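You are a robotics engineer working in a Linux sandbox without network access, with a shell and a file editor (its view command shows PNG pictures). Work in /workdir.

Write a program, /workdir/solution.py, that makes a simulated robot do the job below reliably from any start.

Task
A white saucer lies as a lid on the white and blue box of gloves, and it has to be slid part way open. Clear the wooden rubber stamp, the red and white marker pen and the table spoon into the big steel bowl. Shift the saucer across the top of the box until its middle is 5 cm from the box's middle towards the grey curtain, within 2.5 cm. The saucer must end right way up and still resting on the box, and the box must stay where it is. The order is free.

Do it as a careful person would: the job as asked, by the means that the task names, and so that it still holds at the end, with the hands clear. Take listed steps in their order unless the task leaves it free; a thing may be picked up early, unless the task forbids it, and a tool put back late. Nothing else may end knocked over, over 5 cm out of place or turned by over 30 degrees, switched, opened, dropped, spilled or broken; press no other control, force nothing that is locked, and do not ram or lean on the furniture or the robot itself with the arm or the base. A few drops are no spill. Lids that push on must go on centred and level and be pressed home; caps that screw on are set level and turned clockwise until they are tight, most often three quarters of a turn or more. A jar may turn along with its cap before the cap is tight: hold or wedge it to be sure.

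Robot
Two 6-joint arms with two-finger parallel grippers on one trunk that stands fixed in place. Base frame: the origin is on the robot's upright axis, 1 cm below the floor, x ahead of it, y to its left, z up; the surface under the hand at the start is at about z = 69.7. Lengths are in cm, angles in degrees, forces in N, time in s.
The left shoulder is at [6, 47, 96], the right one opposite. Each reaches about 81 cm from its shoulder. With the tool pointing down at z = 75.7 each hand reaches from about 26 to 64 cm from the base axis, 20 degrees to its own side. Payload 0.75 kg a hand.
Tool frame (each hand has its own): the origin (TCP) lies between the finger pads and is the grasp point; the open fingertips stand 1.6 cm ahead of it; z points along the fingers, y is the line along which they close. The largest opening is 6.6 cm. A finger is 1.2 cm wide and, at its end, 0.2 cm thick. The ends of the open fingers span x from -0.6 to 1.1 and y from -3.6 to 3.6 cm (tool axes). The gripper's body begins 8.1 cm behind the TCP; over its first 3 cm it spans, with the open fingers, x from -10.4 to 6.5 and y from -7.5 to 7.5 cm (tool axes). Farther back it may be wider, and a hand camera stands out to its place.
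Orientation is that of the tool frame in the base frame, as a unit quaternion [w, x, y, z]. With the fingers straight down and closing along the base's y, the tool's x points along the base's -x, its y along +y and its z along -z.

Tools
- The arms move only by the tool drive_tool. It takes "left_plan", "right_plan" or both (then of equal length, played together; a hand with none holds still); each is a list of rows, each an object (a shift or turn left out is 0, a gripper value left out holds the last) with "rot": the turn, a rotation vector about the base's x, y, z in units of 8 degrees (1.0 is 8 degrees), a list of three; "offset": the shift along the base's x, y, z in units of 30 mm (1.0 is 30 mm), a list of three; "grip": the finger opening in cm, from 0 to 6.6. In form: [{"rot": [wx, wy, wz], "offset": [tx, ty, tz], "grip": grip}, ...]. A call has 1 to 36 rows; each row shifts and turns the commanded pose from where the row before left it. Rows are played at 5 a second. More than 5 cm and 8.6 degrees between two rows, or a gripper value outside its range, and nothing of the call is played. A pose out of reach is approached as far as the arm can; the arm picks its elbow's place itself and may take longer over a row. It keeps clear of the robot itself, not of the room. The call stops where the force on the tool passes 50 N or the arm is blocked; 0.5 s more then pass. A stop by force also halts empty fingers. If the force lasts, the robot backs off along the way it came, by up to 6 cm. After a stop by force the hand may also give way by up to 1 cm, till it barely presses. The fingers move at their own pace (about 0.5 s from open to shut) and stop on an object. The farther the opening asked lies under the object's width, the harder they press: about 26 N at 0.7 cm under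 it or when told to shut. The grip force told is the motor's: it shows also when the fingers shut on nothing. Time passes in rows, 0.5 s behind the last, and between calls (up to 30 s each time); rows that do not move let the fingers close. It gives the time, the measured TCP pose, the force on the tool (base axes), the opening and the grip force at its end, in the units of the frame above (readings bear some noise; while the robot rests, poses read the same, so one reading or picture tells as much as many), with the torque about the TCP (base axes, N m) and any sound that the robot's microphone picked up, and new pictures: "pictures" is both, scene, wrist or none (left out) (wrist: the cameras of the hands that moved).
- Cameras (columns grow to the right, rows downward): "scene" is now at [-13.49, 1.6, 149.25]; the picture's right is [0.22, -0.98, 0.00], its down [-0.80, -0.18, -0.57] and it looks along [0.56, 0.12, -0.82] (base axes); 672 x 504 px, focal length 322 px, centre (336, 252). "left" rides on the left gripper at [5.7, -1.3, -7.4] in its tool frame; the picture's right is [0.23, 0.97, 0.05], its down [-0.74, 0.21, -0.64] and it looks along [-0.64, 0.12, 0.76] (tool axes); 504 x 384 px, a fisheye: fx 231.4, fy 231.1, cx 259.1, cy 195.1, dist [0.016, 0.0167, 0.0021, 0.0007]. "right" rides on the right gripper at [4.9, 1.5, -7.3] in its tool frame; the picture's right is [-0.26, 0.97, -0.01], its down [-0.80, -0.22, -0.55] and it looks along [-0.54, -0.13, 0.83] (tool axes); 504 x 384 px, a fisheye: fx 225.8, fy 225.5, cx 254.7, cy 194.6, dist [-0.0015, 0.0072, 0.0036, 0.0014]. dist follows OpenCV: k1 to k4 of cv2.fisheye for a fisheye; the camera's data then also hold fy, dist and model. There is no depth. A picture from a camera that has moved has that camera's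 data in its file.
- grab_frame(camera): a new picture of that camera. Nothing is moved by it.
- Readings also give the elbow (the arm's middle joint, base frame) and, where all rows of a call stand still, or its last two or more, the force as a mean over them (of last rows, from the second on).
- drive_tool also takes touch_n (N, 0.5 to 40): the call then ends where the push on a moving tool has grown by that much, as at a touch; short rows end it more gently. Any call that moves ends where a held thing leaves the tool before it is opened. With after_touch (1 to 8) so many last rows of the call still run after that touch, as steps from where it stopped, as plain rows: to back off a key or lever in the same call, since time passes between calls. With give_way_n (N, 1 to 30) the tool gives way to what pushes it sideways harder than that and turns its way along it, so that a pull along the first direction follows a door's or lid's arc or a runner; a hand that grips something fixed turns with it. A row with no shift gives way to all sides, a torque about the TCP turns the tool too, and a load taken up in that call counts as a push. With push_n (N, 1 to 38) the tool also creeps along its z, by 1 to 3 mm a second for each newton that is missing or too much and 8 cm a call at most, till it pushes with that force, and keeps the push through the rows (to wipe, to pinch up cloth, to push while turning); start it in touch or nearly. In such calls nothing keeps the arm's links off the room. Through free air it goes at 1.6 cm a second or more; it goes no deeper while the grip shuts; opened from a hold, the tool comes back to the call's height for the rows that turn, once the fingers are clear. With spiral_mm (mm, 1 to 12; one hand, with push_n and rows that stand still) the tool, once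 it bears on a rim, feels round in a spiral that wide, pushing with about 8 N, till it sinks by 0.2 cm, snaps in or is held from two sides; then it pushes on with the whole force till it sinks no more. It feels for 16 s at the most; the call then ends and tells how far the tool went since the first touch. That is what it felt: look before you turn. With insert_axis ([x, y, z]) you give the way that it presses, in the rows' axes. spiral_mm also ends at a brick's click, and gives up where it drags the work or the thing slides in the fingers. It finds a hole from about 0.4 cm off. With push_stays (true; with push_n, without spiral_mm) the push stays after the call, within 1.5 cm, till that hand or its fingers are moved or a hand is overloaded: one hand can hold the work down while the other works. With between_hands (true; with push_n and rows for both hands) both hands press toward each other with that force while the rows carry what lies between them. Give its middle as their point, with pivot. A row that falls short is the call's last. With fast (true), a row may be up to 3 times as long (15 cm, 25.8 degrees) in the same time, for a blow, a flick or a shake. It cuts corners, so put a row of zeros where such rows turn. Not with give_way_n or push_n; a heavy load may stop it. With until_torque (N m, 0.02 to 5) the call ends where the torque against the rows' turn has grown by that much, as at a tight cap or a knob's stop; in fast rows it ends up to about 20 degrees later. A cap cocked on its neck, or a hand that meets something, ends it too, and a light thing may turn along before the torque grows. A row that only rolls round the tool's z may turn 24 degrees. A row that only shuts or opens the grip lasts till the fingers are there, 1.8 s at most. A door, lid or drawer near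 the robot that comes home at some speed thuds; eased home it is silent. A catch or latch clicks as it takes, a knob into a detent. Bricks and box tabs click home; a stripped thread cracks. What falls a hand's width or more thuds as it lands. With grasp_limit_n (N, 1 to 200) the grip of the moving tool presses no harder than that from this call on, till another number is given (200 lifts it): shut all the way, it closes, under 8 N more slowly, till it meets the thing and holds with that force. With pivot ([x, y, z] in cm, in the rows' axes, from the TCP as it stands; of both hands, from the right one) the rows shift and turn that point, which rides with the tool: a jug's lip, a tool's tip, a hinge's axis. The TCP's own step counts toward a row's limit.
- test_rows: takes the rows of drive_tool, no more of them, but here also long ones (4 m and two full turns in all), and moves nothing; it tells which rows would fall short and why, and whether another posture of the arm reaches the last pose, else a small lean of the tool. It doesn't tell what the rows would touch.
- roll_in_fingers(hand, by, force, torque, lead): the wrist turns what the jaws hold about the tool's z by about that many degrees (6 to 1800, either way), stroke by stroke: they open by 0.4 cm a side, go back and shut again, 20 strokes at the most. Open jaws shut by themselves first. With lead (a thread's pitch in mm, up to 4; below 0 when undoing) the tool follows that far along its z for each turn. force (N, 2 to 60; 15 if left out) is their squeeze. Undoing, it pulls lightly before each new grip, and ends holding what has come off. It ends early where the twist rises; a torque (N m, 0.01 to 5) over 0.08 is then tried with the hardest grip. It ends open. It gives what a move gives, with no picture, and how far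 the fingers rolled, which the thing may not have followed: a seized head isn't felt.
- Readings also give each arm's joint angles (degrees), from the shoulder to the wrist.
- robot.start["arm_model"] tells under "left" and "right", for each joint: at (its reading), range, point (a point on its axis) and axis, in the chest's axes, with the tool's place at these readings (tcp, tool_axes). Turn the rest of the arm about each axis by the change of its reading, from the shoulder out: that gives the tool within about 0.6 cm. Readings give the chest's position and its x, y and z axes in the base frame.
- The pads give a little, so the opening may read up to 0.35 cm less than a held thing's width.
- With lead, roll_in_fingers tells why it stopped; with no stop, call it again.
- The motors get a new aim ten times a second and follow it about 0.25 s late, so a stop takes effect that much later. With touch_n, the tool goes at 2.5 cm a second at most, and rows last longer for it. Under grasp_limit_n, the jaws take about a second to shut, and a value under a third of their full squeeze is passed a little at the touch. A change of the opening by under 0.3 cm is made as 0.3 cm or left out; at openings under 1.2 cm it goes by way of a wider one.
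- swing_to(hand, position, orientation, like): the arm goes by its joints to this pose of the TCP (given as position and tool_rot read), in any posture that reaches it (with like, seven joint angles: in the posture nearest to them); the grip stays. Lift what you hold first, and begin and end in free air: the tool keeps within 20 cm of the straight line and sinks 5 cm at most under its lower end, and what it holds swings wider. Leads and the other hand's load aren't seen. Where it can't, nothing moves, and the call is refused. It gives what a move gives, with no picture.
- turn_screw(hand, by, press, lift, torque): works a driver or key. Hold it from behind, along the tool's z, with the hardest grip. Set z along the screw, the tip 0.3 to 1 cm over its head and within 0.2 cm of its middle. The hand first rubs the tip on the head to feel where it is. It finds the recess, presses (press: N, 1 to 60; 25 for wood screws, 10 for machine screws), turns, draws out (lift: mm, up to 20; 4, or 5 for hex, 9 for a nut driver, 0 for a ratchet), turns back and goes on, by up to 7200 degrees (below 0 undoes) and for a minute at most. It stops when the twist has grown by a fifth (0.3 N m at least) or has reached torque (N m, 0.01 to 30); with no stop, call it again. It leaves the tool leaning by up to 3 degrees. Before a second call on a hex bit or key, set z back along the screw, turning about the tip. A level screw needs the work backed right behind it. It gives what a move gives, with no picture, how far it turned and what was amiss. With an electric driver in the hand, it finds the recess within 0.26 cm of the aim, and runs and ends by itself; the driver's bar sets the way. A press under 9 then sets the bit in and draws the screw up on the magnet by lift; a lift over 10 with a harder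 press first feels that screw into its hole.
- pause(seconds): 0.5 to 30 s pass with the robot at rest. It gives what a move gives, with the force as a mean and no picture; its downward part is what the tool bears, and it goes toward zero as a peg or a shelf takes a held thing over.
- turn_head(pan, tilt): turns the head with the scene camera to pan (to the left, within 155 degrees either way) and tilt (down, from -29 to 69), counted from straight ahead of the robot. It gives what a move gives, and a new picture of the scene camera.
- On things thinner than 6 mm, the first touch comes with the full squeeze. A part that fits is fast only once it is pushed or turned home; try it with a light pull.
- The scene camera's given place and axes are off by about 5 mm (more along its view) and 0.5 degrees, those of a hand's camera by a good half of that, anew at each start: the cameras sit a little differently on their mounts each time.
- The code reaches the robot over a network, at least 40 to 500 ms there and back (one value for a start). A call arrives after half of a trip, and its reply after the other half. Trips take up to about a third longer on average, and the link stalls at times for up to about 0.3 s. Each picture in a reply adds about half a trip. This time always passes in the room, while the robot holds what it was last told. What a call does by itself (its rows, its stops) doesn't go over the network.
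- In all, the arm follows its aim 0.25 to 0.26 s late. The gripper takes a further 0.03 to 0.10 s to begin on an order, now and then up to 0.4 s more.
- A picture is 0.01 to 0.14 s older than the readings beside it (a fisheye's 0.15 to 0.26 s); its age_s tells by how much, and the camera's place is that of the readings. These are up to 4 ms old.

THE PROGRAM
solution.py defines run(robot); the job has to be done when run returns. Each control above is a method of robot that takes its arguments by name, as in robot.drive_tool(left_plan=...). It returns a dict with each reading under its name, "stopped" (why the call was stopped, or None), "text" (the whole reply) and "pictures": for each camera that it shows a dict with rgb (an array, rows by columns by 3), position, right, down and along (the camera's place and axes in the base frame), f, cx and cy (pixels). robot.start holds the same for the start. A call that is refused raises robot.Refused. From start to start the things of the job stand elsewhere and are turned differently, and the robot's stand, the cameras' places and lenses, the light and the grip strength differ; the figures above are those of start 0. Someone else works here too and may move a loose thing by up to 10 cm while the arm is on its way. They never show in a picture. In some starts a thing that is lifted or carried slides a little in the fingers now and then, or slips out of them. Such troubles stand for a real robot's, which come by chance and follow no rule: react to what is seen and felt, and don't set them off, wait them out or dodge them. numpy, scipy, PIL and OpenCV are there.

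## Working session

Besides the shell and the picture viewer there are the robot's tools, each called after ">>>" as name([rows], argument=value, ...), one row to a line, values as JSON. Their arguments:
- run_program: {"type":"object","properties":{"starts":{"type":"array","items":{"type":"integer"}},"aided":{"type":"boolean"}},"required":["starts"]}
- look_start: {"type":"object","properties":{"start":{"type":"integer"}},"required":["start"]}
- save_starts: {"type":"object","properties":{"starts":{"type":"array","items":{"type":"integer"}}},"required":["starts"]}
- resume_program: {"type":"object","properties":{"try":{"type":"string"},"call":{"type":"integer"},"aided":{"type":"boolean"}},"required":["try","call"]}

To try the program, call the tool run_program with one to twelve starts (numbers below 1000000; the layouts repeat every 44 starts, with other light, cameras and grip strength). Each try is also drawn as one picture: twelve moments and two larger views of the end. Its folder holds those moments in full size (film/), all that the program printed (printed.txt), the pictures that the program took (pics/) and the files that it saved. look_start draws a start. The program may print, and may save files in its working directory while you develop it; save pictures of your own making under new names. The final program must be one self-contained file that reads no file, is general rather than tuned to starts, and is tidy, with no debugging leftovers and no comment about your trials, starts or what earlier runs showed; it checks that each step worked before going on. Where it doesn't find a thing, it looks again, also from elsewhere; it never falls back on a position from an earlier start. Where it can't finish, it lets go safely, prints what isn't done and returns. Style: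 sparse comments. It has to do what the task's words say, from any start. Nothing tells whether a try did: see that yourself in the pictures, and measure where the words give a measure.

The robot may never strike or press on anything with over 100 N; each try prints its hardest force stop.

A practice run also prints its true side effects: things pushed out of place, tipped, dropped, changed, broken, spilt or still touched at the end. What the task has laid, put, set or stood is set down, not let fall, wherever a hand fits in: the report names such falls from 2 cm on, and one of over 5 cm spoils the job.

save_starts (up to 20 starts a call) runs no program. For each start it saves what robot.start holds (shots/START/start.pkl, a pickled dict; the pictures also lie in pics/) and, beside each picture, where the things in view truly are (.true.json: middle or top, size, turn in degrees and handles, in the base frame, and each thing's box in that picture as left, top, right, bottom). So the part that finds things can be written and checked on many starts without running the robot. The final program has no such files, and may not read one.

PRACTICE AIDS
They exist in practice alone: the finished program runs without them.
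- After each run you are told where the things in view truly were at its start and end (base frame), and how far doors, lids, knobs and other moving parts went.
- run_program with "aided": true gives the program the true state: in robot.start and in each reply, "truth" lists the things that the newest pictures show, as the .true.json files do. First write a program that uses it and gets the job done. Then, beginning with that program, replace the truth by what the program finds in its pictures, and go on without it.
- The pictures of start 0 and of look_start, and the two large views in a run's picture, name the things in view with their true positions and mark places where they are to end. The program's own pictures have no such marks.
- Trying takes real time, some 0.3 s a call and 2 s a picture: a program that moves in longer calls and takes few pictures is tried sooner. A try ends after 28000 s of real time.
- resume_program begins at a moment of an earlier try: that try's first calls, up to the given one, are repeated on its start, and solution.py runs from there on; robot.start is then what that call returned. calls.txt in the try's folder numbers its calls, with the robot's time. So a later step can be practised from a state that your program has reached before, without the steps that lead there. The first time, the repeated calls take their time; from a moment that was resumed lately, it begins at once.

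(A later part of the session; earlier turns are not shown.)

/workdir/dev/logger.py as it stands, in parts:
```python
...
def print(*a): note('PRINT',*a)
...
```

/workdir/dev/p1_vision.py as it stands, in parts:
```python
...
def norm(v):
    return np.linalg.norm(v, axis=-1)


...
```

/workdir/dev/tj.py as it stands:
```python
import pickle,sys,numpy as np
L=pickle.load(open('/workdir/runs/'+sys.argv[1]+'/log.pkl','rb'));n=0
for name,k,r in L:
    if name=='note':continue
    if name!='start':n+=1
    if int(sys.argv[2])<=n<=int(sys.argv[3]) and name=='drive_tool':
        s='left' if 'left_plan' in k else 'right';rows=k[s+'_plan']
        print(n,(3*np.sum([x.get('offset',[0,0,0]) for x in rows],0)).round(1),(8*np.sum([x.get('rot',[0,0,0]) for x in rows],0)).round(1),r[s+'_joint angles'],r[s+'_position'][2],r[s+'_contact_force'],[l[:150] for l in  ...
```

```bash
cd /workdir/dev; python3 tl.py 021_start147 158 179 m | cut -c1-120 | grep -v -e moved -e step; python3 tj.py 021_start147 171 177; python3 tj.py 021_start135 182 187
```

```text
158 plan spoon r [ -2.8 -63.5   0.9  -2.9   0. ] 1.14
158 approach [ 0.02 -0.01  0.01]
159   mv r 21 [ 18.3  37.6 -15.5] -> [44.56, -4.96, 94.43] F [-18.6, -20.6, -5.4] o 6.59 
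160 far <spoon 45.9,-7.9 z80.3 y-88 s0.72 m0.71>
161   mv r 8 [ 1.1 -0.5 -9.2] -> [46.03, -5.28, 85.51] F [2.8, 3.4, 4.7] o 6.59 
162 near <spoon 45.7,-8.2 z80.3 y-89 s0.82 m0.82> [46.1  -4.95 83.92] 3.77
163   mv r 2 [0 0 0] -> [46.09, -5.39, 85.27] F [-5.4, -4.6, 2.3] o 2.23 
164   mv r 2 [-0.6  0.3  2.1] -> [45.34, -5.45, 85.03] F [20.5, 21.0, -2.0] o 2.23 
165   mv r 3 [-0.1 -0.5 -3.6] -> [45.44, -5.46, 83.87] F [1.5, 4.0, 6.0] o 2.23 
166   mv r 1 [ 0.1 -0.  -0.3] -> [45.55, -5.53, 83.5] F [0.0, 1.3, 5.1] o 2.23 
167   mv r 1 [ 0.  -0.  -0.3] -> [45.47, -5.67, 83.08] F [-1.4, -0.9, 4.7] o 2.23 
168   mv r 1 [ 0.  -0.  -0.3] -> [45.54, -5.65, 82.85] F [3.3, 3.1, 4.7] o 2.23 
169   mv r 1 [ 0.  -0.  -0.3] -> [45.55, -5.63, 82.55] F [2.9, 3.6, 6.1] o 2.23 
170   mv r 1 [ 0.  -0.  -0.3] -> [45.57, -5.6, 82.26] F [2.3, 3.2, 5.0] o 2.23 
171   mv r 1 [ 0.  -0.  -0.3] -> [45.55, -5.64, 82.02] F [3.2, 2.9, 5.8] o 2.23 
172   mv r 1 [ 0.  -0.  -0.3] -> [45.55, -5.64, 81.87] F [-8.6, -7.8, 7.0] o 2.23 
173   mv r 1 [ 0.  -0.  -0.3] -> [45.62, -5.57, 81.88] F [-9.1, -8.3, 11.0] o 2.27 
174   mv r 1 [ 0.  -0.  -0.3] -> [45.7, -5.49, 81.86] F [-6.9, -6.9, 12.4] o 2.27 
174       TRUE spoon [45.6, -7.2, 81.2] yaw -91.0 tilt 1 [80.3, 82.2]
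174       TRUE saucer [54.3, -7.5, 81.3] yaw -2.0 tilt 0 [80.4, 82.2]
174       TRUE box [54.3, -7.2, 77.0] yaw -4.0 tilt 0 [73.6, 80.4]
175   mv r 1 [0.2 0.2 1.9] -> [45.7, -5.45, 81.86] F [15.3, 17.9, 4.4] o 2.23 
175 eased -0.02 4.40
175 down -0.05 [ 0.18  0.08 -0.05] [ 45.61  -5.19  80.33 -89.    -2.93  -0.91]
176   mv r 2 [0 0 0] -> [45.63, -5.39, 81.92] F [2.5, 2.8, 1.6] o 0.83 
176       TRUE saucer [54.8, -7.4, 81.4] yaw -2.0 tilt 0 [80.4, 82.3]
176       TRUE box [54.9, -7.2, 77.0] yaw -5.0 tilt 0 [73.6, 80.4]
176 grip 0.83 23.70 [0.11 0.14 0.  ]
176 lift [-0.02 -0.  ]
177   mv r 6 [-0.   0.3  6.7] -> [45.51, -5.52, 86.47] F [-0.6, 0.3, -8.2] o 0.83 
177       TRUE spoon [45.5, -7.3, 85.9] yaw -90.0 tilt 2 [84.9, 86.9]
177 lifted 0.83
177 relay [ 30.13  -3.43  73.83 -75.49  -2.8   -3.56] 0.19 5.86
178   mv r 13 [-15.7   1.7  -8.6] -> [29.89, -3.98, 80.51] F [-6.9, -14.4, 1.6] o 0.83 
178       TRUE spoon [30.3, -5.6, 79.9] yaw -78.0 tilt 3 [78.6, 81.2]
179   mv r 3 [ 0.6  0.2 -3.1] -> [30.38, -3.67, 77.63] F [-5.0, -7.5, 4.8] o 0.83 
179       TRUE spoon [30.8, -5.3, 77.0] yaw -78.0 tilt 4 [75.7, 78.3]
171 [ 0.  -0.  -0.3] [-0. -0.  0.] [46.8, 52.0, 0.0, 53.1, -1.5, 72.1, 136.4] 82.02 [3.2, 2.9, 5.8] []
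172 [ 0.  -0.  -0.3] [-0. -0.  0.] [46.8, 52.1, 0.0, 53.1, -1.5, 72.1, 136.4] 81.87 [-8.6, -7.8, 7.0] []
173 [ 0.  -0.  -0.3] [-0. -0.  0.] [46.8, 52.1, 0.0, 53.1, -1.5, 71.7, 136.0] 81.88 [-9.1, -8.3, 11.0] []
174 [ 0.  -0.  -0.3] [-0. -0.  0.] [46.8, 52.2, 0.0, 53.1, -1.5, 71.4, 136.0] 81.86 [-6.9, -6.9, 12.4] []
175 [0.2 0.2 1.9] [ 0.9 -0.8 -0.1] [46.8, 52.1, 0.0, 53.2, -1.5, 71.2, 136.0] 81.86 [15.3, 17.9, 4.4] []
176 [0 0 0] [0 0 0] [46.9, 52.1, 0.0, 53.2, -1.7, 71.3, 136.0] 81.92 [2.5, 2.8, 1.6] []
177 [-0.   0.3  6.7] [ 1.3 -0.8  0. ] [46.9, 49.5, 0.0, 49.1, -1.4, 78.6, 135.9] 86.47 [-0.6, 0.3, -8.2] []
182 [ 0.  -0.  -0.3] [ 0. -0.  0.] [45.9, 45.6, 0.0, 76.0, -5.0, 61.1, 130.7] 77.1 [0.7, 1.3, 6.8] []
183 [ 0.  -0.  -0.3] [ 0. -0.  0.] [45.9, 45.6, 0.0, 76.2, -5.1, 60.8, 130.7] 77.02 [1.3, 3.6, 10.9] []
184 [ 0.  -0.  -0.3] [ 0. -0.  0.] [46.0, 45.6, 0.0, 76.2, -5.2, 60.7, 130.7] 77.0 [-1.3, 0.5, 15.5] []
185 [0.2 0.3 1.7] [ 0.9 -0.8 -0. ] [46.0, 45.6, 0.0, 76.2, -5.2, 60.7, 130.8] 77.0 [8.9, 8.9, 1.4] []
186 [0 0 0] [0 0 0] [46.1, 45.5, 0.0, 76.2, -5.0, 60.9, 130.7] 77.07 [3.1, 6.9, -0.4] []
187 [-0.3  1.   6.5] [ 1.3 -0.8  0.1] [46.7, 41.5, 0.0, 73.7, -4.8, 68.0, 130.7] 81.91 [1.5, -0.1, -9.8] []
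```

```bash
cd /workdir/dev; cat > t26.py <<'E'
# box drag while pressing and while closing
import glob,pickle,numpy as np
o=[]
for p in sorted(glob.glob('/workdir/runs/0[12][1457]_*/log.pkl')):
    if p.split('runs/')[1][:3] not in('014','015','017','021'): continue
    L=pickle.load(open(p,'rb'));hist=[];F=None
    for name,k,r in L:
        if name=='note':
            if r[0]=='plan': plan=r;i0=len(hist)-1;F=None
            if r[0]=='eased': F=float(r[2]);e=float(r[1])
            if r[0]=='down': z=float(r[3].strip('[]').split()[2])
            if r[0]=='grip' and F is not None and z>hist[-1][2]:
                o.append((np.linalg.norm(hist[-1]-hist[i0]),np.linalg.norm(hist[-2]-hist[i0]),np.linalg.norm(hist[-1]-hist[-2]),F,e,p.split('/')[-2],plan[1],plan[2],' '.join(plan[3].split())))
            continue
        b=[t['centre'] for t in r.get('truth',[]) if t['name'].startswith('box')]
        hist.append(np.array(b[0]) if b else hist[-1])
o.sort();print(len(o),np.percentile([x[0] for x in o],[50,75,90]).round(2),'F',np.percentile([x[3] for x in o],[5,25,50,75,95]))
for x in o[-10:]: print('%.1f press %.1f close %.1f F %.1f rise %.2f %s %s %s %s'%x)
E
python3 t26.py; python3 tl.py 021_start151 86 104 | cut -c1-120 | grep -v -e 'TRUE marker'
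```

```text
93 [0.1  0.14 0.39] F [-3.04 -1.7  -0.5   0.7   2.94]
0.4 press 0.1 close 0.5 F 0.3 rise -0.01 014_start46 spoon r [ -4.2 -44.1 -0.8 0.3]
0.4 press 0.0 close 0.4 F 0.1 rise -0.01 015_start47 spoon r [-4.7 78.4 2. -0.9]
0.4 press 0.1 close 0.3 F -1.8 rise 0.03 014_start60 spoon r [ -2.1 -79.5 4.4 -0.5]
0.4 press 0.0 close 0.4 F 1.4 rise -0.02 021_start135 spoon r [-2.8 17.9 -5.3 -0.8 0. ]
0.4 press 0.4 close 0.0 F -0.5 rise 0.01 014_start48 marker r [ -2.1 -47.4 -17.1 20. ]
0.4 press 0.4 close 0.0 F -0.4 rise 0.06 014_start50 marker r [ 4.2 -20. -17. 16.9]
0.5 press 0.0 close 0.5 F -0.2 rise -0.03 014_start47 spoon r [ -3.9 -65.6 -1.2 -1.1]
0.5 press 0.4 close 0.1 F 1.1 rise 0.02 014_start46 marker r [-1.6 31. -8.9 9.9]
0.6 press 0.1 close 0.6 F -1.4 rise -0.01 014_start50 spoon r [-2.7 18.9 0.1 -0. ]
0.8 press 0.2 close 0.6 F 4.4 rise -0.02 021_start147 spoon r [ -2.8 -63.5 0.9 -2.9 0. ]
86 plan marker r [  1.4 -42.7 -18.9  19.5   0. ] 20.42
86 approach [-0.14  5.   -0.24]
88 far <marker 55.3,-6.5 z73.6 y85 s0.68 m0.89>
90 near <marker 55.3,-6.8 z73.6 y87 s0.76 m0.89> [53.75 -6.67 78.4 ] 4.70
94 step 0.20 4.80
95       TRUE saucer [47.6, -6.1, 74.6] yaw -3.0 tilt 8 [72.9, 76.4]
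95 step 0.34 5.40
96       TRUE saucer [47.7, -6.2, 74.9] yaw -2.0 tilt 13 [72.5, 77.3]
96 step 0.28 6.00
97       TRUE saucer [47.8, -6.2, 75.1] yaw -1.0 tilt 18 [72.1, 78.1]
97 step 0.33 5.50
98       TRUE saucer [48.0, -6.2, 75.2] yaw 0.0 tilt 23 [71.7, 78.8]
98 step 0.30 4.10
99 step 0.22 5.10
100 step 0.06 7.00
101       TRUE saucer [47.8, -6.3, 75.0] yaw 1.0 tilt 18 [72.0, 78.1]
101 step 0.01 10.10
102 eased 0.02 -4.70
102 down -0.06 [ 0.36  0.24 -0.06] [ 55.39  -5.4   74.28  87.   -20.44 -17.88]
103       TRUE saucer [47.3, -6.4, 74.6] yaw 1.0 tilt 7 [72.9, 76.4]
103 grip 1.56 30.10 [ 0.24  0.12 -0.18]
103 lift [0.35 1.85]
104       TRUE saucer [47.1, -6.5, 74.3] yaw 2.0 tilt 0 [73.5, 75.2]
104 lifted 1.56
104 relay [ 31.17  -1.92  68.23  88.13 -15.68 -14.43] 3.16 3.81
```

```bash
cd /workdir/dev && cat final.sh build.sh && wc -l p1_vision.py p2_hand.py p3_job.py && cat p1_vision.py
```

```text
cd /workdir/dev; cat p1_vision.py p2_hand.py p3_job.py | grep -v '^ *note(' > ../solution.py; python3 -m py_compile ../solution.py; grep -c note ../solution.py
cd /workdir/dev; cat p1_vision.py p2_hand.py p3_job.py logger.py > ../solution.py; python3 -m py_compile ../solution.py
  280 p1_vision.py
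  243 p2_hand.py
  720 p3_job.py
 1243 total
"""Clear the stamp, marker and spoon into the steel bowl, then slide the saucer part way open."""
from dataclasses import dataclass, replace

import cv2
import numpy as np
from scipy.spatial.transform import Rotation

# Nominal sizes in cm; their common scale and the table's height are measured at run time.
FLOOR, TABLE_H = 1.0, 67.6
BOX = np.array([20.5, 11.6, 6.3])
SAUCER_R, SAUCER_H = 6.2, 1.65
BOWL_R = np.array([5.2, 7.0, 9.0, 10.7, 12.45])
BOWL_H = np.array([0.4, 1.7, 4.0, 7.0, 11.8])
TUB_FOOT_R, TUB_R, TUB_H = 9.5, 12.3, 23.0
KNOB_R, KNOB_H = 1.45, 5.95

EDGE_BINS = 12
UNSEEN = np.float32(0.4)
CLOTH, SOLID, RED, WOOD, WHITE, METAL = range(EDGE_BINS, EDGE_BINS + 6)


def heading(deg):
    return np.array([np.cos(np.radians(deg)), np.sin(np.radians(deg))])


def bearing(v):
    return np.degrees(np.arctan2(v[1], v[0]))


def turned(xy, deg):
    c, s = heading(deg)
    return np.asarray(xy, float) @ np.array([[c, s], [-s, c]])


def wrap(deg, period=360):
    return (deg + period / 2) % period - period / 2


def norm(v):
    return np.linalg.norm(v, axis=-1)


def ramp(v, low, high):
    return np.clip((v - low) / (high - low), 0, 1)


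def span(reach, step):
    n = int(round(reach / step))
    return np.arange(-n, n + 1) * step


# ---------------------------------------------------------------- how the things look
# A model is a table of rows (x, y, z, weight, cue); the cue is a colour class or,
# below EDGE_BINS, the direction of an edge's normal.

def patch(xy, z, cue, weight):
    xy = np.asarray(xy, float)
    one = np.ones(len(xy))
    return np.c_[xy, z * one, weight / len(xy) * one, cue * one]


def outline(xy, z, weight):
    along = np.gradient(np.asarray(xy, float), axis=0)
    return patch(xy, z, (bearing(along.T) + 90) % 180 / 180 * EDGE_BINS % EDGE_BINS, weight)


def oval(rx, n, x=0.0, ry=None, arc=(0, 360)):
    a = arc[0] + (np.arange(n) + 0.5) / n * (arc[1] - arc[0])
    return heading(a).T * [rx, ry or rx] + [x, 0]


def line(a, b, n):
    return np.linspace(a, b, n)


def mirrored(xy):
    return np.r_[xy, xy * [1, -1]]


def frame(a, b, n):
    return np.r_[mirrored(line((-a, b), (a, b), n)), line((a, -b), (a, b), n), line((-a, -b), (-a, b), n)]


def sides(xy, z, weight):
    return np.r_[outline(xy, z, weight / 2), outline(xy * [1, -1], z, weight / 2)]


def box_model():
    """As seen from the robot, with the near end face in view."""
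    a, b, h = BOX / [2, 2, 1]
    side, near, far = line((-a, b), (a, b), 14), line((-a, 1 - b), (-a, b - 1), 8), line((a, -b), (a, b), 8)
    return np.r_[sides(side, h, 0.25), outline(near, h, 0.15), outline(near, 0, 0.1), outline(far, h, 0.1),
                 patch(frame(a - 0.6, b - 0.6, 7), h, SOLID, 0.1), patch(near + [0.8, 0], h, WHITE, 0.05),
                 patch(near, 1.2, SOLID, 0.08), patch(near - [0.8, 0], 0, CLOTH, 0.07),
                 patch(np.r_[mirrored(side + [0, 1]), far + [1, 0]], h, CLOTH, 0.1)]


def marker_model():
    z = 0.85
    cap, body = line((2.3, 0.4), (6, 0.4), 5), line((-5.1, 0.35), (1.3, 0.35), 6)
    return np.r_[patch(mirrored(cap), z, RED, 0.3), patch([(-6.05, -0.25), (-6.05, 0.25)], z, RED, 0.15),
                 patch(mirrored(body), z, WHITE, 0.15), patch(mirrored(cap + [0, 0.85]), z, RED, -0.2),
                 sides(cap + [0, 0.45], z, 0.14), sides(body + [0, 0.45], z, 0.1),
                 sides(line((-6.2, 0.7), (-5.8, 0.7), 2), z, 0.06),
                 np.concatenate([outline([(x, -0.3), (x, 0.3)], z, 0.025) for x in (-6.45, -5.6, 1.8, 6.45)])]


def spoon_model():
    x = np.linspace(-8.3, 2.5, 13)
    half = np.interp(x, [-8.3, -5, 0], [0.55, 0.43, 0.27])
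    z = np.interp(x, [-9, -5, -1, 2.5], [0.1, 0.45, 1.1, 1.6])
    return np.r_[sides(np.c_[x, half], z, 0.35), outline(oval(2.87, 16, 6.05, 1.8, (-160, 160)), 1.05, 0.27),
                 outline(oval(0.5, 3, -8.5, arc=(110, 250)), z[0], 0.05),
                 patch(np.c_[x, 0 * x], z, METAL, 0.17), patch(oval(2.0, 10, 6.05, 1.1), 1.05, METAL, 0.18),
                 patch(oval(3.7, 10, 6.05, 2.6, (-130, 130)), 1.05, METAL, -0.15),
                 patch(np.r_[mirrored(np.c_[x, half + 0.8][::2]), [(-9.9, 0)]], 0.7, METAL, -0.15)]


def stamp_model():
    return np.r_[outline(oval(KNOB_R, 16), KNOB_H, 0.25), patch(oval(KNOB_R - 0.4, 8), KNOB_H, WOOD, 0.35),
                 patch(oval(KNOB_R + 0.6, 10), KNOB_H, WOOD, -0.25),
                 sides(line((-2.5, 1.4), (2.5, 1.4), 6), 1.8, 0.15),
                 outline(line((2.85, -1), (2.85, 1), 3), 1.8, 0.05), outline(line((-2.85, -1), (-2.85, 1), 3), 1.8, 0.05),
                 patch(frame(2.4, 1.0, 3), 1.8, WOOD, 0.35), patch(frame(3.7, 2.2, 4), 1.5, WOOD, -0.25)]


def fallen_stamp_model():
    z, knob = 1.45, 2.25
    block = frame(0.45, 2.4, 4) - [2.6, 0]
    beside = mirrored(np.array([(-0.7, 2.3), (-2.6, 3.7), (-4.7, 1), (-4.7, 2.5), (0, 1.8)]))
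    return np.r_[outline(oval(KNOB_R, 10, knob, arc=(-130, 130)), z, 0.2),
                 outline(line((-3.6, -2.5), (-3.6, 2.5), 5), z, 0.1), sides(line((-3.3, 2.9), (-2.1, 2.9), 2), z, 0.08),
                 patch(oval(KNOB_R - 0.4, 8, knob), z, WOOD, 0.25), patch(block, z, WOOD, 0.3),
                 patch(line((-1.5, 0), (0.5, 0), 3), z, WOOD, 0.12),
                 patch(np.r_[oval(KNOB_R + 0.6, 8, knob, arc=(-120, 120)), beside], z, WOOD, -0.5)]


def tub_model():
    wall = [patch(oval(TUB_FOOT_R - 1 + (TUB_R - TUB_FOOT_R) * k, 14), TUB_H * k, SOLID, 0.12) for k in (0.05, 0.3, 0.6)]
    return np.r_[outline(oval(TUB_FOOT_R, 20, arc=(70, 250)), 0.3, 0.3), outline(oval(TUB_R, 30), TUB_H, 0.2),
                 np.concatenate(wall), patch(oval(TUB_FOOT_R + 1.2, 12, arc=(90, 220)), 0, CLOTH, 0.14)]


MODELS = {
    'fingertips': np.r_[sides(line((-0.5, 3.3), (0.1, 3.3), 6), 0, 0.5), sides(line((-0.55, 3.45), (-0.25, 4.3), 6), 0, 0.5)],
    'box': box_model(), 'marker': marker_model(), 'spoon': spoon_model(), 'tub': tub_model(),
    'stamp': stamp_model(), 'fallen stamp': fallen_stamp_model(),
    'saucer': np.r_[outline(oval(SAUCER_R, 48), SAUCER_H, 0.7), patch(oval(SAUCER_R - 0.7, 24), SAUCER_H, WHITE, 0.3)],
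    'bowl': np.r_[outline(oval(BOWL_R[-1], 60), BOWL_H[-1], 0.6), patch(oval(BOWL_R[-1] - 1, 30), BOWL_H[-1], SOLID, 0.25),
                  patch(oval(BOWL_R[-1] + 1, 30), BOWL_H[-1], CLOTH, 0.15), outline(oval(BOWL_R[0], 20), BOWL_H[0], 0.1)],
    'bowl floor': outline(oval(BOWL_R[0], 40), BOWL_H[0], 1.0),
}


@dataclass
class Sighting:
    model: str
    xy: np.ndarray
    z: float  # of the surface that it rests on
    yaw: float = 0.0
    score: float = 0.0
    match: float = 0.0  # the score's share of what the part in view could reach

    def points(self, local):
        return np.c_[self.xy + turned(local[:, :2], self.yaw), self.z + local[:, 2]]


def greenness(rgb):
    r, g, b = np.log(rgb + 2).transpose(2, 0, 1)
    return (g - 0.7 * r - 0.3 * b) * ramp(g - b, -0.1, 0.0) * ramp(g - r, 0.0, 0.08)


class View:
    """One picture, in which models are looked for on level planes."""

    def __init__(self, picture, shift=0.0):
        self.lens = picture
        self.position = np.asarray(picture['position'], float) + shift
        self.axes = np.array([picture['right'], picture['down'], picture['along']], float).T
        self.rgb = cv2.GaussianBlur(np.asarray(picture['rgb'], np.float32), (0, 0), 0.6)
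        self.shown = np.ones(self.rgb.shape[:2], np.float32)
        darkest, brightest = self.rgb.min(2), self.rgb.max(2)
        pale = self.rgb[(darkest > 0.7 * brightest) & (darkest > 90) & (brightest < 250)]
        if len(pale) > 200:
            self.rgb /= np.median(pale / pale.mean(1, keepdims=True), axis=0)
        green = greenness(self.rgb)[brightest > 20]
        self.cloth_green = np.median(green[green > 0.12]) if (green > 0.12).sum() > 500 else 0.35

    def project(self, points):
        lens = self.lens
        c = (np.asarray(points) - self.position) @ self.axes
        if 'dist' in lens:
            r = norm(c[..., :2]) + 1e-9
            angle = np.arctan2(r, c[..., 2])
            gain = angle * np.polyval([*lens['dist'][::-1], 1], angle ** 2) / r
        else:
            gain = 1 / np.maximum(c[..., 2], 1e-3)
        pixels = c[..., :2] * gain[..., None] * [lens['f'], lens.get('fy', lens['f'])]
        return (pixels + [lens['cx'], lens['cy']]).astype(np.float32)

    def hide(self, points):
        hull = cv2.convexHull(np.round(self.project(points)).astype(np.int32))
        cv2.fillConvexPoly(self.shown, hull, 0)

    def cues(self, low, size, z, cell, slack):
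        """Edge and colour maps of a level plane, indexed [cue, x, y]."""
        x, y = np.meshgrid(*(low[i] + cell * np.arange(size[i]) for i in (0, 1)), indexing='ij')
        pixels = self.project(np.stack([x, y, np.full_like(x, z)], -1))
        rgb = cv2.remap(self.rgb, pixels, None, cv2.INTER_LINEAR, borderMode=cv2.BORDER_REPLICATE)
        shown = cv2.remap(self.shown, pixels, None, cv2.INTER_NEAREST)

        r, g, b = np.log(rgb + 6).transpose(2, 0, 1)
        cloth = ramp(greenness(rgb) / self.cloth_green, 0.3, 0.65)
        red = ramp(r - g - 0.4 * (g - b).clip(0), 0.25, 0.45)
        wood = ramp(r - b, 0.22, 0.4) * ramp(g - b, 0.03, 0.15) * ramp(r - g, -0.02, 0.06) * (1 - red)
        plain = (1 - cloth) * (1 - red) * (1 - wood)
        light = rgb.min(2)
        light = light / max(np.percentile(light, 97), 100)
        slim = cv2.morphologyEx(cloth, cv2.MORPH_CLOSE, np.ones((int(4 / cell) | 1,) * 2))
        metal = plain * np.maximum(ramp(-light, -0.75, -0.5), slim)
        colours = [cloth, 1 - cloth, red, wood, plain * ramp(light, 0.45, 0.7), metal]

        pixel = (self.position[2] - z) / self.lens['f'] / cell
        sigma = max(0.7, 0.5 * pixel)
        smooth = cv2.GaussianBlur(np.sqrt(rgb + 10), (0, 0), sigma) * 100 * max(1.0, pixel)
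        dy, dx = (cv2.Sobel(smooth, -1, i, 1 - i, scale=1 / 8) for i in (1, 0))
        best = np.hypot(dx, dy).argmax(2)[..., None]
        dx, dy = (np.take_along_axis(d, best, 2)[..., 0] for d in (dx, dy))
        edge = (cv2.Canny(dy.astype(np.int16), dx.astype(np.int16), 8, 22, L2gradient=True) > 0) & (shown > 0)
        normal = np.degrees(np.arctan2(dy, dx))
        edges = []
        for k in range(EDGE_BINS):
            fits = edge & (np.abs(wrap(normal - k * 180 / EDGE_BINS, 180)) < 18)
            far = cv2.distanceTransform((~fits).astype(np.uint8), cv2.DIST_L2, 5)
            edges.append(np.exp(-0.5 * (np.minimum(far, 100) * cell / slack) ** 2))
        colours = [cv2.GaussianBlur(c, (0, 0), 0.5 * slack / cell) for c in colours]
        return np.where(shown > 0, edges + colours, UNSEEN).astype(np.float32)

    def scan(self, name, centre, reach, step, trials, allowed=None):
        """The best place of a model near centre for each trial (z, scale, yaw)."""
        model, eye = MODELS[name], self.position
        shifts = [span(r, step) for r in np.broadcast_to(reach, 2)]
        level = np.mean([z + scale * model[:, 2].mean() for z, scale, _ in trials])

        def spots(z, scale, yaw):
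            xy = centre + turned(model[:, :2] * scale, yaw)
            zoom = (eye[2] - level) / (eye[2] - z - model[:, 2:3] * scale)
            return [eye[i] + (xy[:, i:i + 1] + shifts[i] - eye[i]) * zoom for i in (0, 1)]

        places = [spots(*trial) for trial in trials]
        cell = min(step, 0.25)
        low = np.min([[p.min() for p in place] for place in places], 0) - 1
        high = np.max([[p.max() for p in place] for place in places], 0) + 1
        slack = max(step, 1.2 * (eye[2] - level) / self.lens['f'], 0.15)
        cues = self.cues(low, np.ceil((high - low) / cell).astype(int), level, cell, slack)
        grid = centre + np.stack(np.meshgrid(*shifts, indexing='ij'), -1)
        barred = 10.0 * ~allowed(grid) if allowed else 0
        found = []
        for (z, _, yaw), place in zip(trials, places):
            cue = np.where(model[:, 4] < EDGE_BINS, np.round(model[:, 4] + yaw / 180 * EDGE_BINS) % EDGE_BINS, model[:, 4])
            rows, cols = (np.round((place[i] - low[i]) / cell).astype(int) for i in (0, 1))
            values = cues[cue.astype(int)[:, None, None], rows[:, :, None], cols[:, None, :]]
            score = np.tensordot(model[:, 3].astype(np.float32), values, 1) - barred
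            i, j = np.unravel_index(score.argmax(), score.shape)
            weights = model[:, 3] * (values[:, i, j] != UNSEEN)
            match = weights @ values[:, i, j] / max(weights.clip(0).sum(), 0.5 * model[:, 3].clip(0).sum())
            found.append(Sighting(name, grid[i, j], z, yaw, score[i, j], match if score[i, j] > -5 else 0))
        return found

    def find(self, guess, scale, reach, turn=0, allowed=None, stretch=0):
        """Look for a model within reach (cm) and turn (degrees) of a guess: coarsely, then finely."""
        stages = (reach, 0.4, span(turn, 5), [0]), (0.8, 0.07, span(min(turn, 5), 1), span(stretch, 0.025))
        for reach, step, turns, growths in stages:
            trials = [(guess.z, scale * (1 + g), guess.yaw + t) for t in turns for g in growths]
            guess = best_of(self.scan(guess.model, guess.xy, reach, step, trials, allowed))
        return guess


def best_of(sightings):
    return max(sightings, key=lambda s: s.score)
```

```bash
cd /workdir/dev && cat p2_hand.py
```

```text
# ---------------------------------------------------------------- the hands
# A pose is (x, y, z, yaw, lean_x, lean_y): the point between the fingertips, the heading
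# of a rod that the fingers would hold, and the way (in degrees) that the wrist leans.

TIP = np.array([0.3, 0.0, 1.6])
WRIST = np.array([0.0, 0.0, -20.0])
UPPER_ARM, FOREARM = 30.58, 30.0
REACH, LIFT_END, SWING_END = 59.1, 70.2, 70.0
# Each joint trails its command by PLAY degrees either way, around a middle that lies SAG lower.
PLAY = np.array([0.12, 1.2, 0.45, 0.15, 0.3, 0.15])
SAG = np.array([0, 1.4, 0.35, 0, 0, 0])
LIFT = np.array([0, 1, 0, 0, 0, 0])
OPEN, EDGE_ON, SHUT = 6.6, 0.1, 0.05
DOWN = np.diag([-1.0, 1.0, -1.0])
UP = np.array([0, 0, 1.0, 0, 0, 0])


class Trouble(Exception):
    """A step did not work out."""


def tool_axes(poses):
    poses = np.asarray(poses, float)
    zero = 0 * poses[..., 3]
    lean = Rotation.from_rotvec(np.stack([-poses[..., 5], poses[..., 4], zero], -1), degrees=True)
    yaw = Rotation.from_rotvec(np.stack([zero, zero, poses[..., 3]], -1), degrees=True)
    return (lean * yaw).as_matrix() @ DOWN


def placed(poses, points):
    """Points of the tool frame in the base frame."""
    return poses[..., None, :3] + (np.atleast_2d(points) - TIP) @ np.swapaxes(tool_axes(poses), -1, -2)


def backed(poses, distance):
    return np.concatenate([poses[..., :3] - distance * tool_axes(poses)[..., 2], poses[..., 3:]], -1)


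def finger(opening, side):
    """Points on the edges of one wedge-shaped finger, in the tool frame."""
    points = [(x, y, 1.6 - up) for up in (0, 0.8, 1.6, 2.6, 4.0, 5.8)
              for x in (0.9 + 0.28 * up, 0.3, -0.3 - 0.26 * up) for y in (0.08 * up, 0.2 + 0.39 * up)]
    points += [(x, y, z) for x, z in ((3.2, -4.6), (3.2, -6), (-2.2, -6.5)) for y in (0.5, 2.5)]
    return (points + np.multiply.outer(opening, [[0, 0.5, 0]])) * [1, side, 1]


def euler(order, angles):
    return Rotation.from_euler(order, angles, degrees=True)


class Hand:
    def __init__(self, job, side):
        self.job, self.side = job, side
        start = job.reply
        self.shoulder = np.array(start['chest position']) + start['arm_model'][side]['point'][1]
        self.lead = np.zeros(6)
        self.held_width = None
        self.load = None  # the held thing as balls (x, y, z, radius) in the tool frame
        self.load_up = None  # the vertical in the tool frame as it was taken
        self.mount_errors = []

    def reading(self, name):
        return self.job.reply[f'{self.side}_{name}']

    @property
    def opening(self):
        return self.reading('opening')

    @property
    def push(self):
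        return self.reading('contact_force')[2]

    @property
    def axes(self):
        return Rotation.from_quat(np.roll(self.reading('tool_rot'), -1)).as_matrix()

    @property
    def tip(self):
        return self.reading('position') + self.axes @ TIP

    @property
    def pose(self):
        up = -self.axes[:, 2]
        lean = np.degrees(np.arccos(min(up[2], 1))) * up[:2] / (norm(up[:2]) + 1e-9)
        level = DOWN @ tool_axes(np.r_[0, 0, 0, 0, lean]).T @ self.axes
        return self.unwound(np.r_[self.tip, bearing(-level[:, 0]), lean])

    def roll(self, poses):
        return wrap(poses[..., 3] - bearing((poses[..., :2] - self.shoulder[:2]).T))

    def unwound(self, poses):
        """The same poses with the yaw in the range that the wrist can turn through."""
        poses = np.array(poses, float)
        poses[..., 3] = bearing((poses[..., :2] - self.shoulder[:2]).T) + self.roll(poses)
        return poses

    def arm(self, poses):
        """The wrist's distance from the shoulder, and the arm's swing, lift and bend."""
        out = placed(poses, WRIST)[..., 0, :] - self.shoulder
        bend = np.arccos(np.clip((norm(out) ** 2 - UPPER_ARM ** 2 - FOREARM ** 2) / (2 * UPPER_ARM * FOREARM), -1, 1))
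        lift = np.arccos(out[..., 2] / norm(out)) - np.arctan2(np.sin(bend), UPPER_ARM / FOREARM + np.cos(bend))
        return norm(out), bearing(out.T), np.degrees(lift), np.degrees(bend)

    def overreach(self, poses):
        """By about how many cm the wrist is too far out for the arm, and too far across for the trunk."""
        stretch, swing, lift, _ = self.arm(poses)
        return np.maximum(stretch - REACH, (lift - LIFT_END) / 3), np.abs(swing) - SWING_END

    def within_reach(self, poses, margin=0):
        """The same poses, leaning as far as the arm's limits demand."""
        poses = np.array(poses, float)
        home = self.shoulder[:2] - poses[..., :2]
        home /= norm(home)[..., None]
        for _ in range(12):
            out, across = np.clip(np.add(self.overreach(poses), margin), 0, 2)[..., None]
            poses[..., 4:] += 2 * (home * out + [1, 0] * across)
        return poses

    def joints(self, poses):
        _, swing, lift, bend = self.arm(poses)
        wrist = euler('ZY', np.stack([swing, lift + bend], -1)).inv() * Rotation.from_matrix(tool_axes(poses))
        return np.concatenate([np.stack([swing, lift, bend], -1), wrist.as_euler('ZYZ', degrees=True)], -1)

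    def links(self, joints):
        """The elbow, the wrist and the tool's turn for rows of joint angles."""
        forearm = euler('ZY', np.c_[joints[:, 0], joints[:, 1] + joints[:, 2]])
        elbow = self.shoulder + euler('ZY', joints[:, :2]).apply([0, 0, UPPER_ARM])
        return elbow, elbow + forearm.apply([0, 0, FOREARM]), forearm * euler('ZYZ', joints[:, 3:])

    def path(self, goals, pace):
        poses = [self.pose]
        for goal in self.unwound(goals):
            change = goal - poses[-1]
            steps = max(1, norm(change[:3]) / pace, (abs(change[3]) + norm(change[4:])) / 6)
            poses += list(np.linspace(poses[-1], goal, int(np.ceil(steps)) + 1)[1:])
        return np.r_[poses[:1], self.within_reach(poses[1:])]

    def rows(self, aims):
        while True:
            _, wrist, turn = self.links(aims - SAG)
            shifts = np.diff(wrist - turn.apply(WRIST), axis=0)
            turns = (turn[1:] * turn[:-1].inv()).as_rotvec(degrees=True)
            wide = np.flatnonzero((norm(shifts) > 4.5) | (norm(turns) > 8))
            if not len(wide):
                return [{'offset': (s / 3).tolist(), 'rot': (t / 8).tolist()} for s, t in zip(shifts, turns)]
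            aims = np.insert(aims, wide + 1, (aims[wide] + aims[wide + 1]) / 2, 0)

    def aims(self, goals, pace):
        """Joint commands for a path, which take up each joint's play as it reverses."""
        joints = self.joints(self.path(goals, pace))
        aims = [joints[0] + self.lead]
        for here, there in zip(joints, joints[1:]):
            last, self.lead = self.lead, np.clip(self.lead + 8 / pace * (there - here), -PLAY, PLAY)
            if np.abs(self.lead - last).max() > 1.5:
                aims.append(here + self.lead)
            aims.append(there + self.lead)
        return np.array(aims)

    def drive(self, rows):
        for first in range(0, len(rows), 36):
            self.job.reply = self.job.robot.drive_tool(**{f'{self.side}_plan': rows[first:first + 36]})
            stopped = self.job.reply['stopped']
            if stopped:
                self.lead = np.zeros(6)
            self.check_hold(stopped)
            if stopped:
                raise Trouble('the arm was stopped')

    def follow(self, *goals, pace=2.5):
        aims = self.aims(goals, pace)
        self.drive(self.rows(aims))
        note('moved', self.pose - self.unwound(goals[-1]))
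        if norm(self.tip - goals[-1][:3]) > 4 or (self.tip[2] - goals[-1][2] > 0.8 and self.push > 18):
            self.lead = np.zeros(6)
            self.drive(self.rows(np.r_[aims[-1:], self.joints(self.pose[None])]))
            raise Trouble('something is in the way')

    def nudge(self, shift, pace=2.5):
        self.follow(self.pose + np.r_[shift, 0, 0, 0], pace=pace)

    def settle(self, goal, within=0.15):
        for _ in range(4):
            self.follow(goal, pace=1.2)
            if norm((goal[:3] - self.tip) * [1, 1, 0.4]) < within:
                break

    def lower(self, end):
        """Step down towards the end, easing off if something comes to bear the hand; tell whether it did."""
        aims, pushes, stalls = self.aims([end], 0.35), [max(self.push, 5)], 0
        for step in range(1, len(aims)):
            height = self.tip[2]
            self.drive(self.rows(aims[step - 1:step + 1]))
            stalls = stalls + 1 if height - self.tip[2] < 0.12 else 0
            note('step', height - self.tip[2], self.push)
            if stalls == 3 or stalls * (self.push - np.median(pushes)) > 6:
                break
            pushes.append(self.push)
        if stalls:
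            slack = self.lead * LIFT
            self.lead = self.lead - slack
            self.drive(self.rows(np.array([aims[step], aims[step - stalls] - slack])))
            note('eased', self.tip[2] - height, self.push)
        return stalls > 0

    def grip(self, opening):
        self.drive([{'grip': float(np.clip(opening, 0, OPEN))}, {}])

    def check_hold(self, stopped=None):
        if not self.held_width or self.opening > 0.45 * self.held_width:
            return
        if stopped or self.held_width > 1:
            self.held_width = None
            raise Trouble('it is not in the fingers')
        if self.held_width > EDGE_ON:
            # A flat handle rolls onto its edge, either way, and the fingertips may then meet below it.
            self.held_width = EDGE_ON
            rolled = [euler('X', angle).apply(self.load[:, :3] - TIP / 2) + TIP / 2 for angle in (-90, 90)]
            self.load = np.c_[np.concatenate(rolled), np.tile(self.load[:, 3], 2)]

    def view(self):
        picture = self.job.robot.grab_frame(camera=self.side)['pictures'][self.side]
        if self.opening > OPEN - 0.2 and len(self.mount_errors) < 5:
            self.check_mount(picture)
        error = np.median(self.mount_errors, axis=0) if self.mount_errors else np.zeros(3)
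        view = View(picture, -self.axes @ error)
        for side in (-1, 1):
            view.hide(self.reading('position') + finger(self.opening - 0.2, side) @ self.axes.T)
        if self.held_width:
            skin = self.load[:, None, :3] + (self.load[:, 3, None, None] + 0.3) * np.r_[np.eye(3), -np.eye(3)]
            view.hide(self.reading('position') + skin.reshape(-1, 3) @ self.axes.T)
        view.shown = cv2.erode(view.shown, np.ones((7, 7)))
        return view

    def check_mount(self, picture):
        """Measure how far the fingertips appear from where the camera's data put them."""
        into = DOWN @ self.axes.T
        local = dict(picture, position=into @ (picture['position'] - self.tip),
                     **{axis: into @ picture[axis] for axis in ('right', 'down', 'along')})
        tips = best_of(View(local).scan('fingertips', np.zeros(2), 0.7, 0.03, [(z, 1, 0) for z in span(0.8, 0.08)]))
        if tips.score > 0.7:
            self.mount_errors.append(DOWN @ np.r_[tips.xy, tips.z])
```

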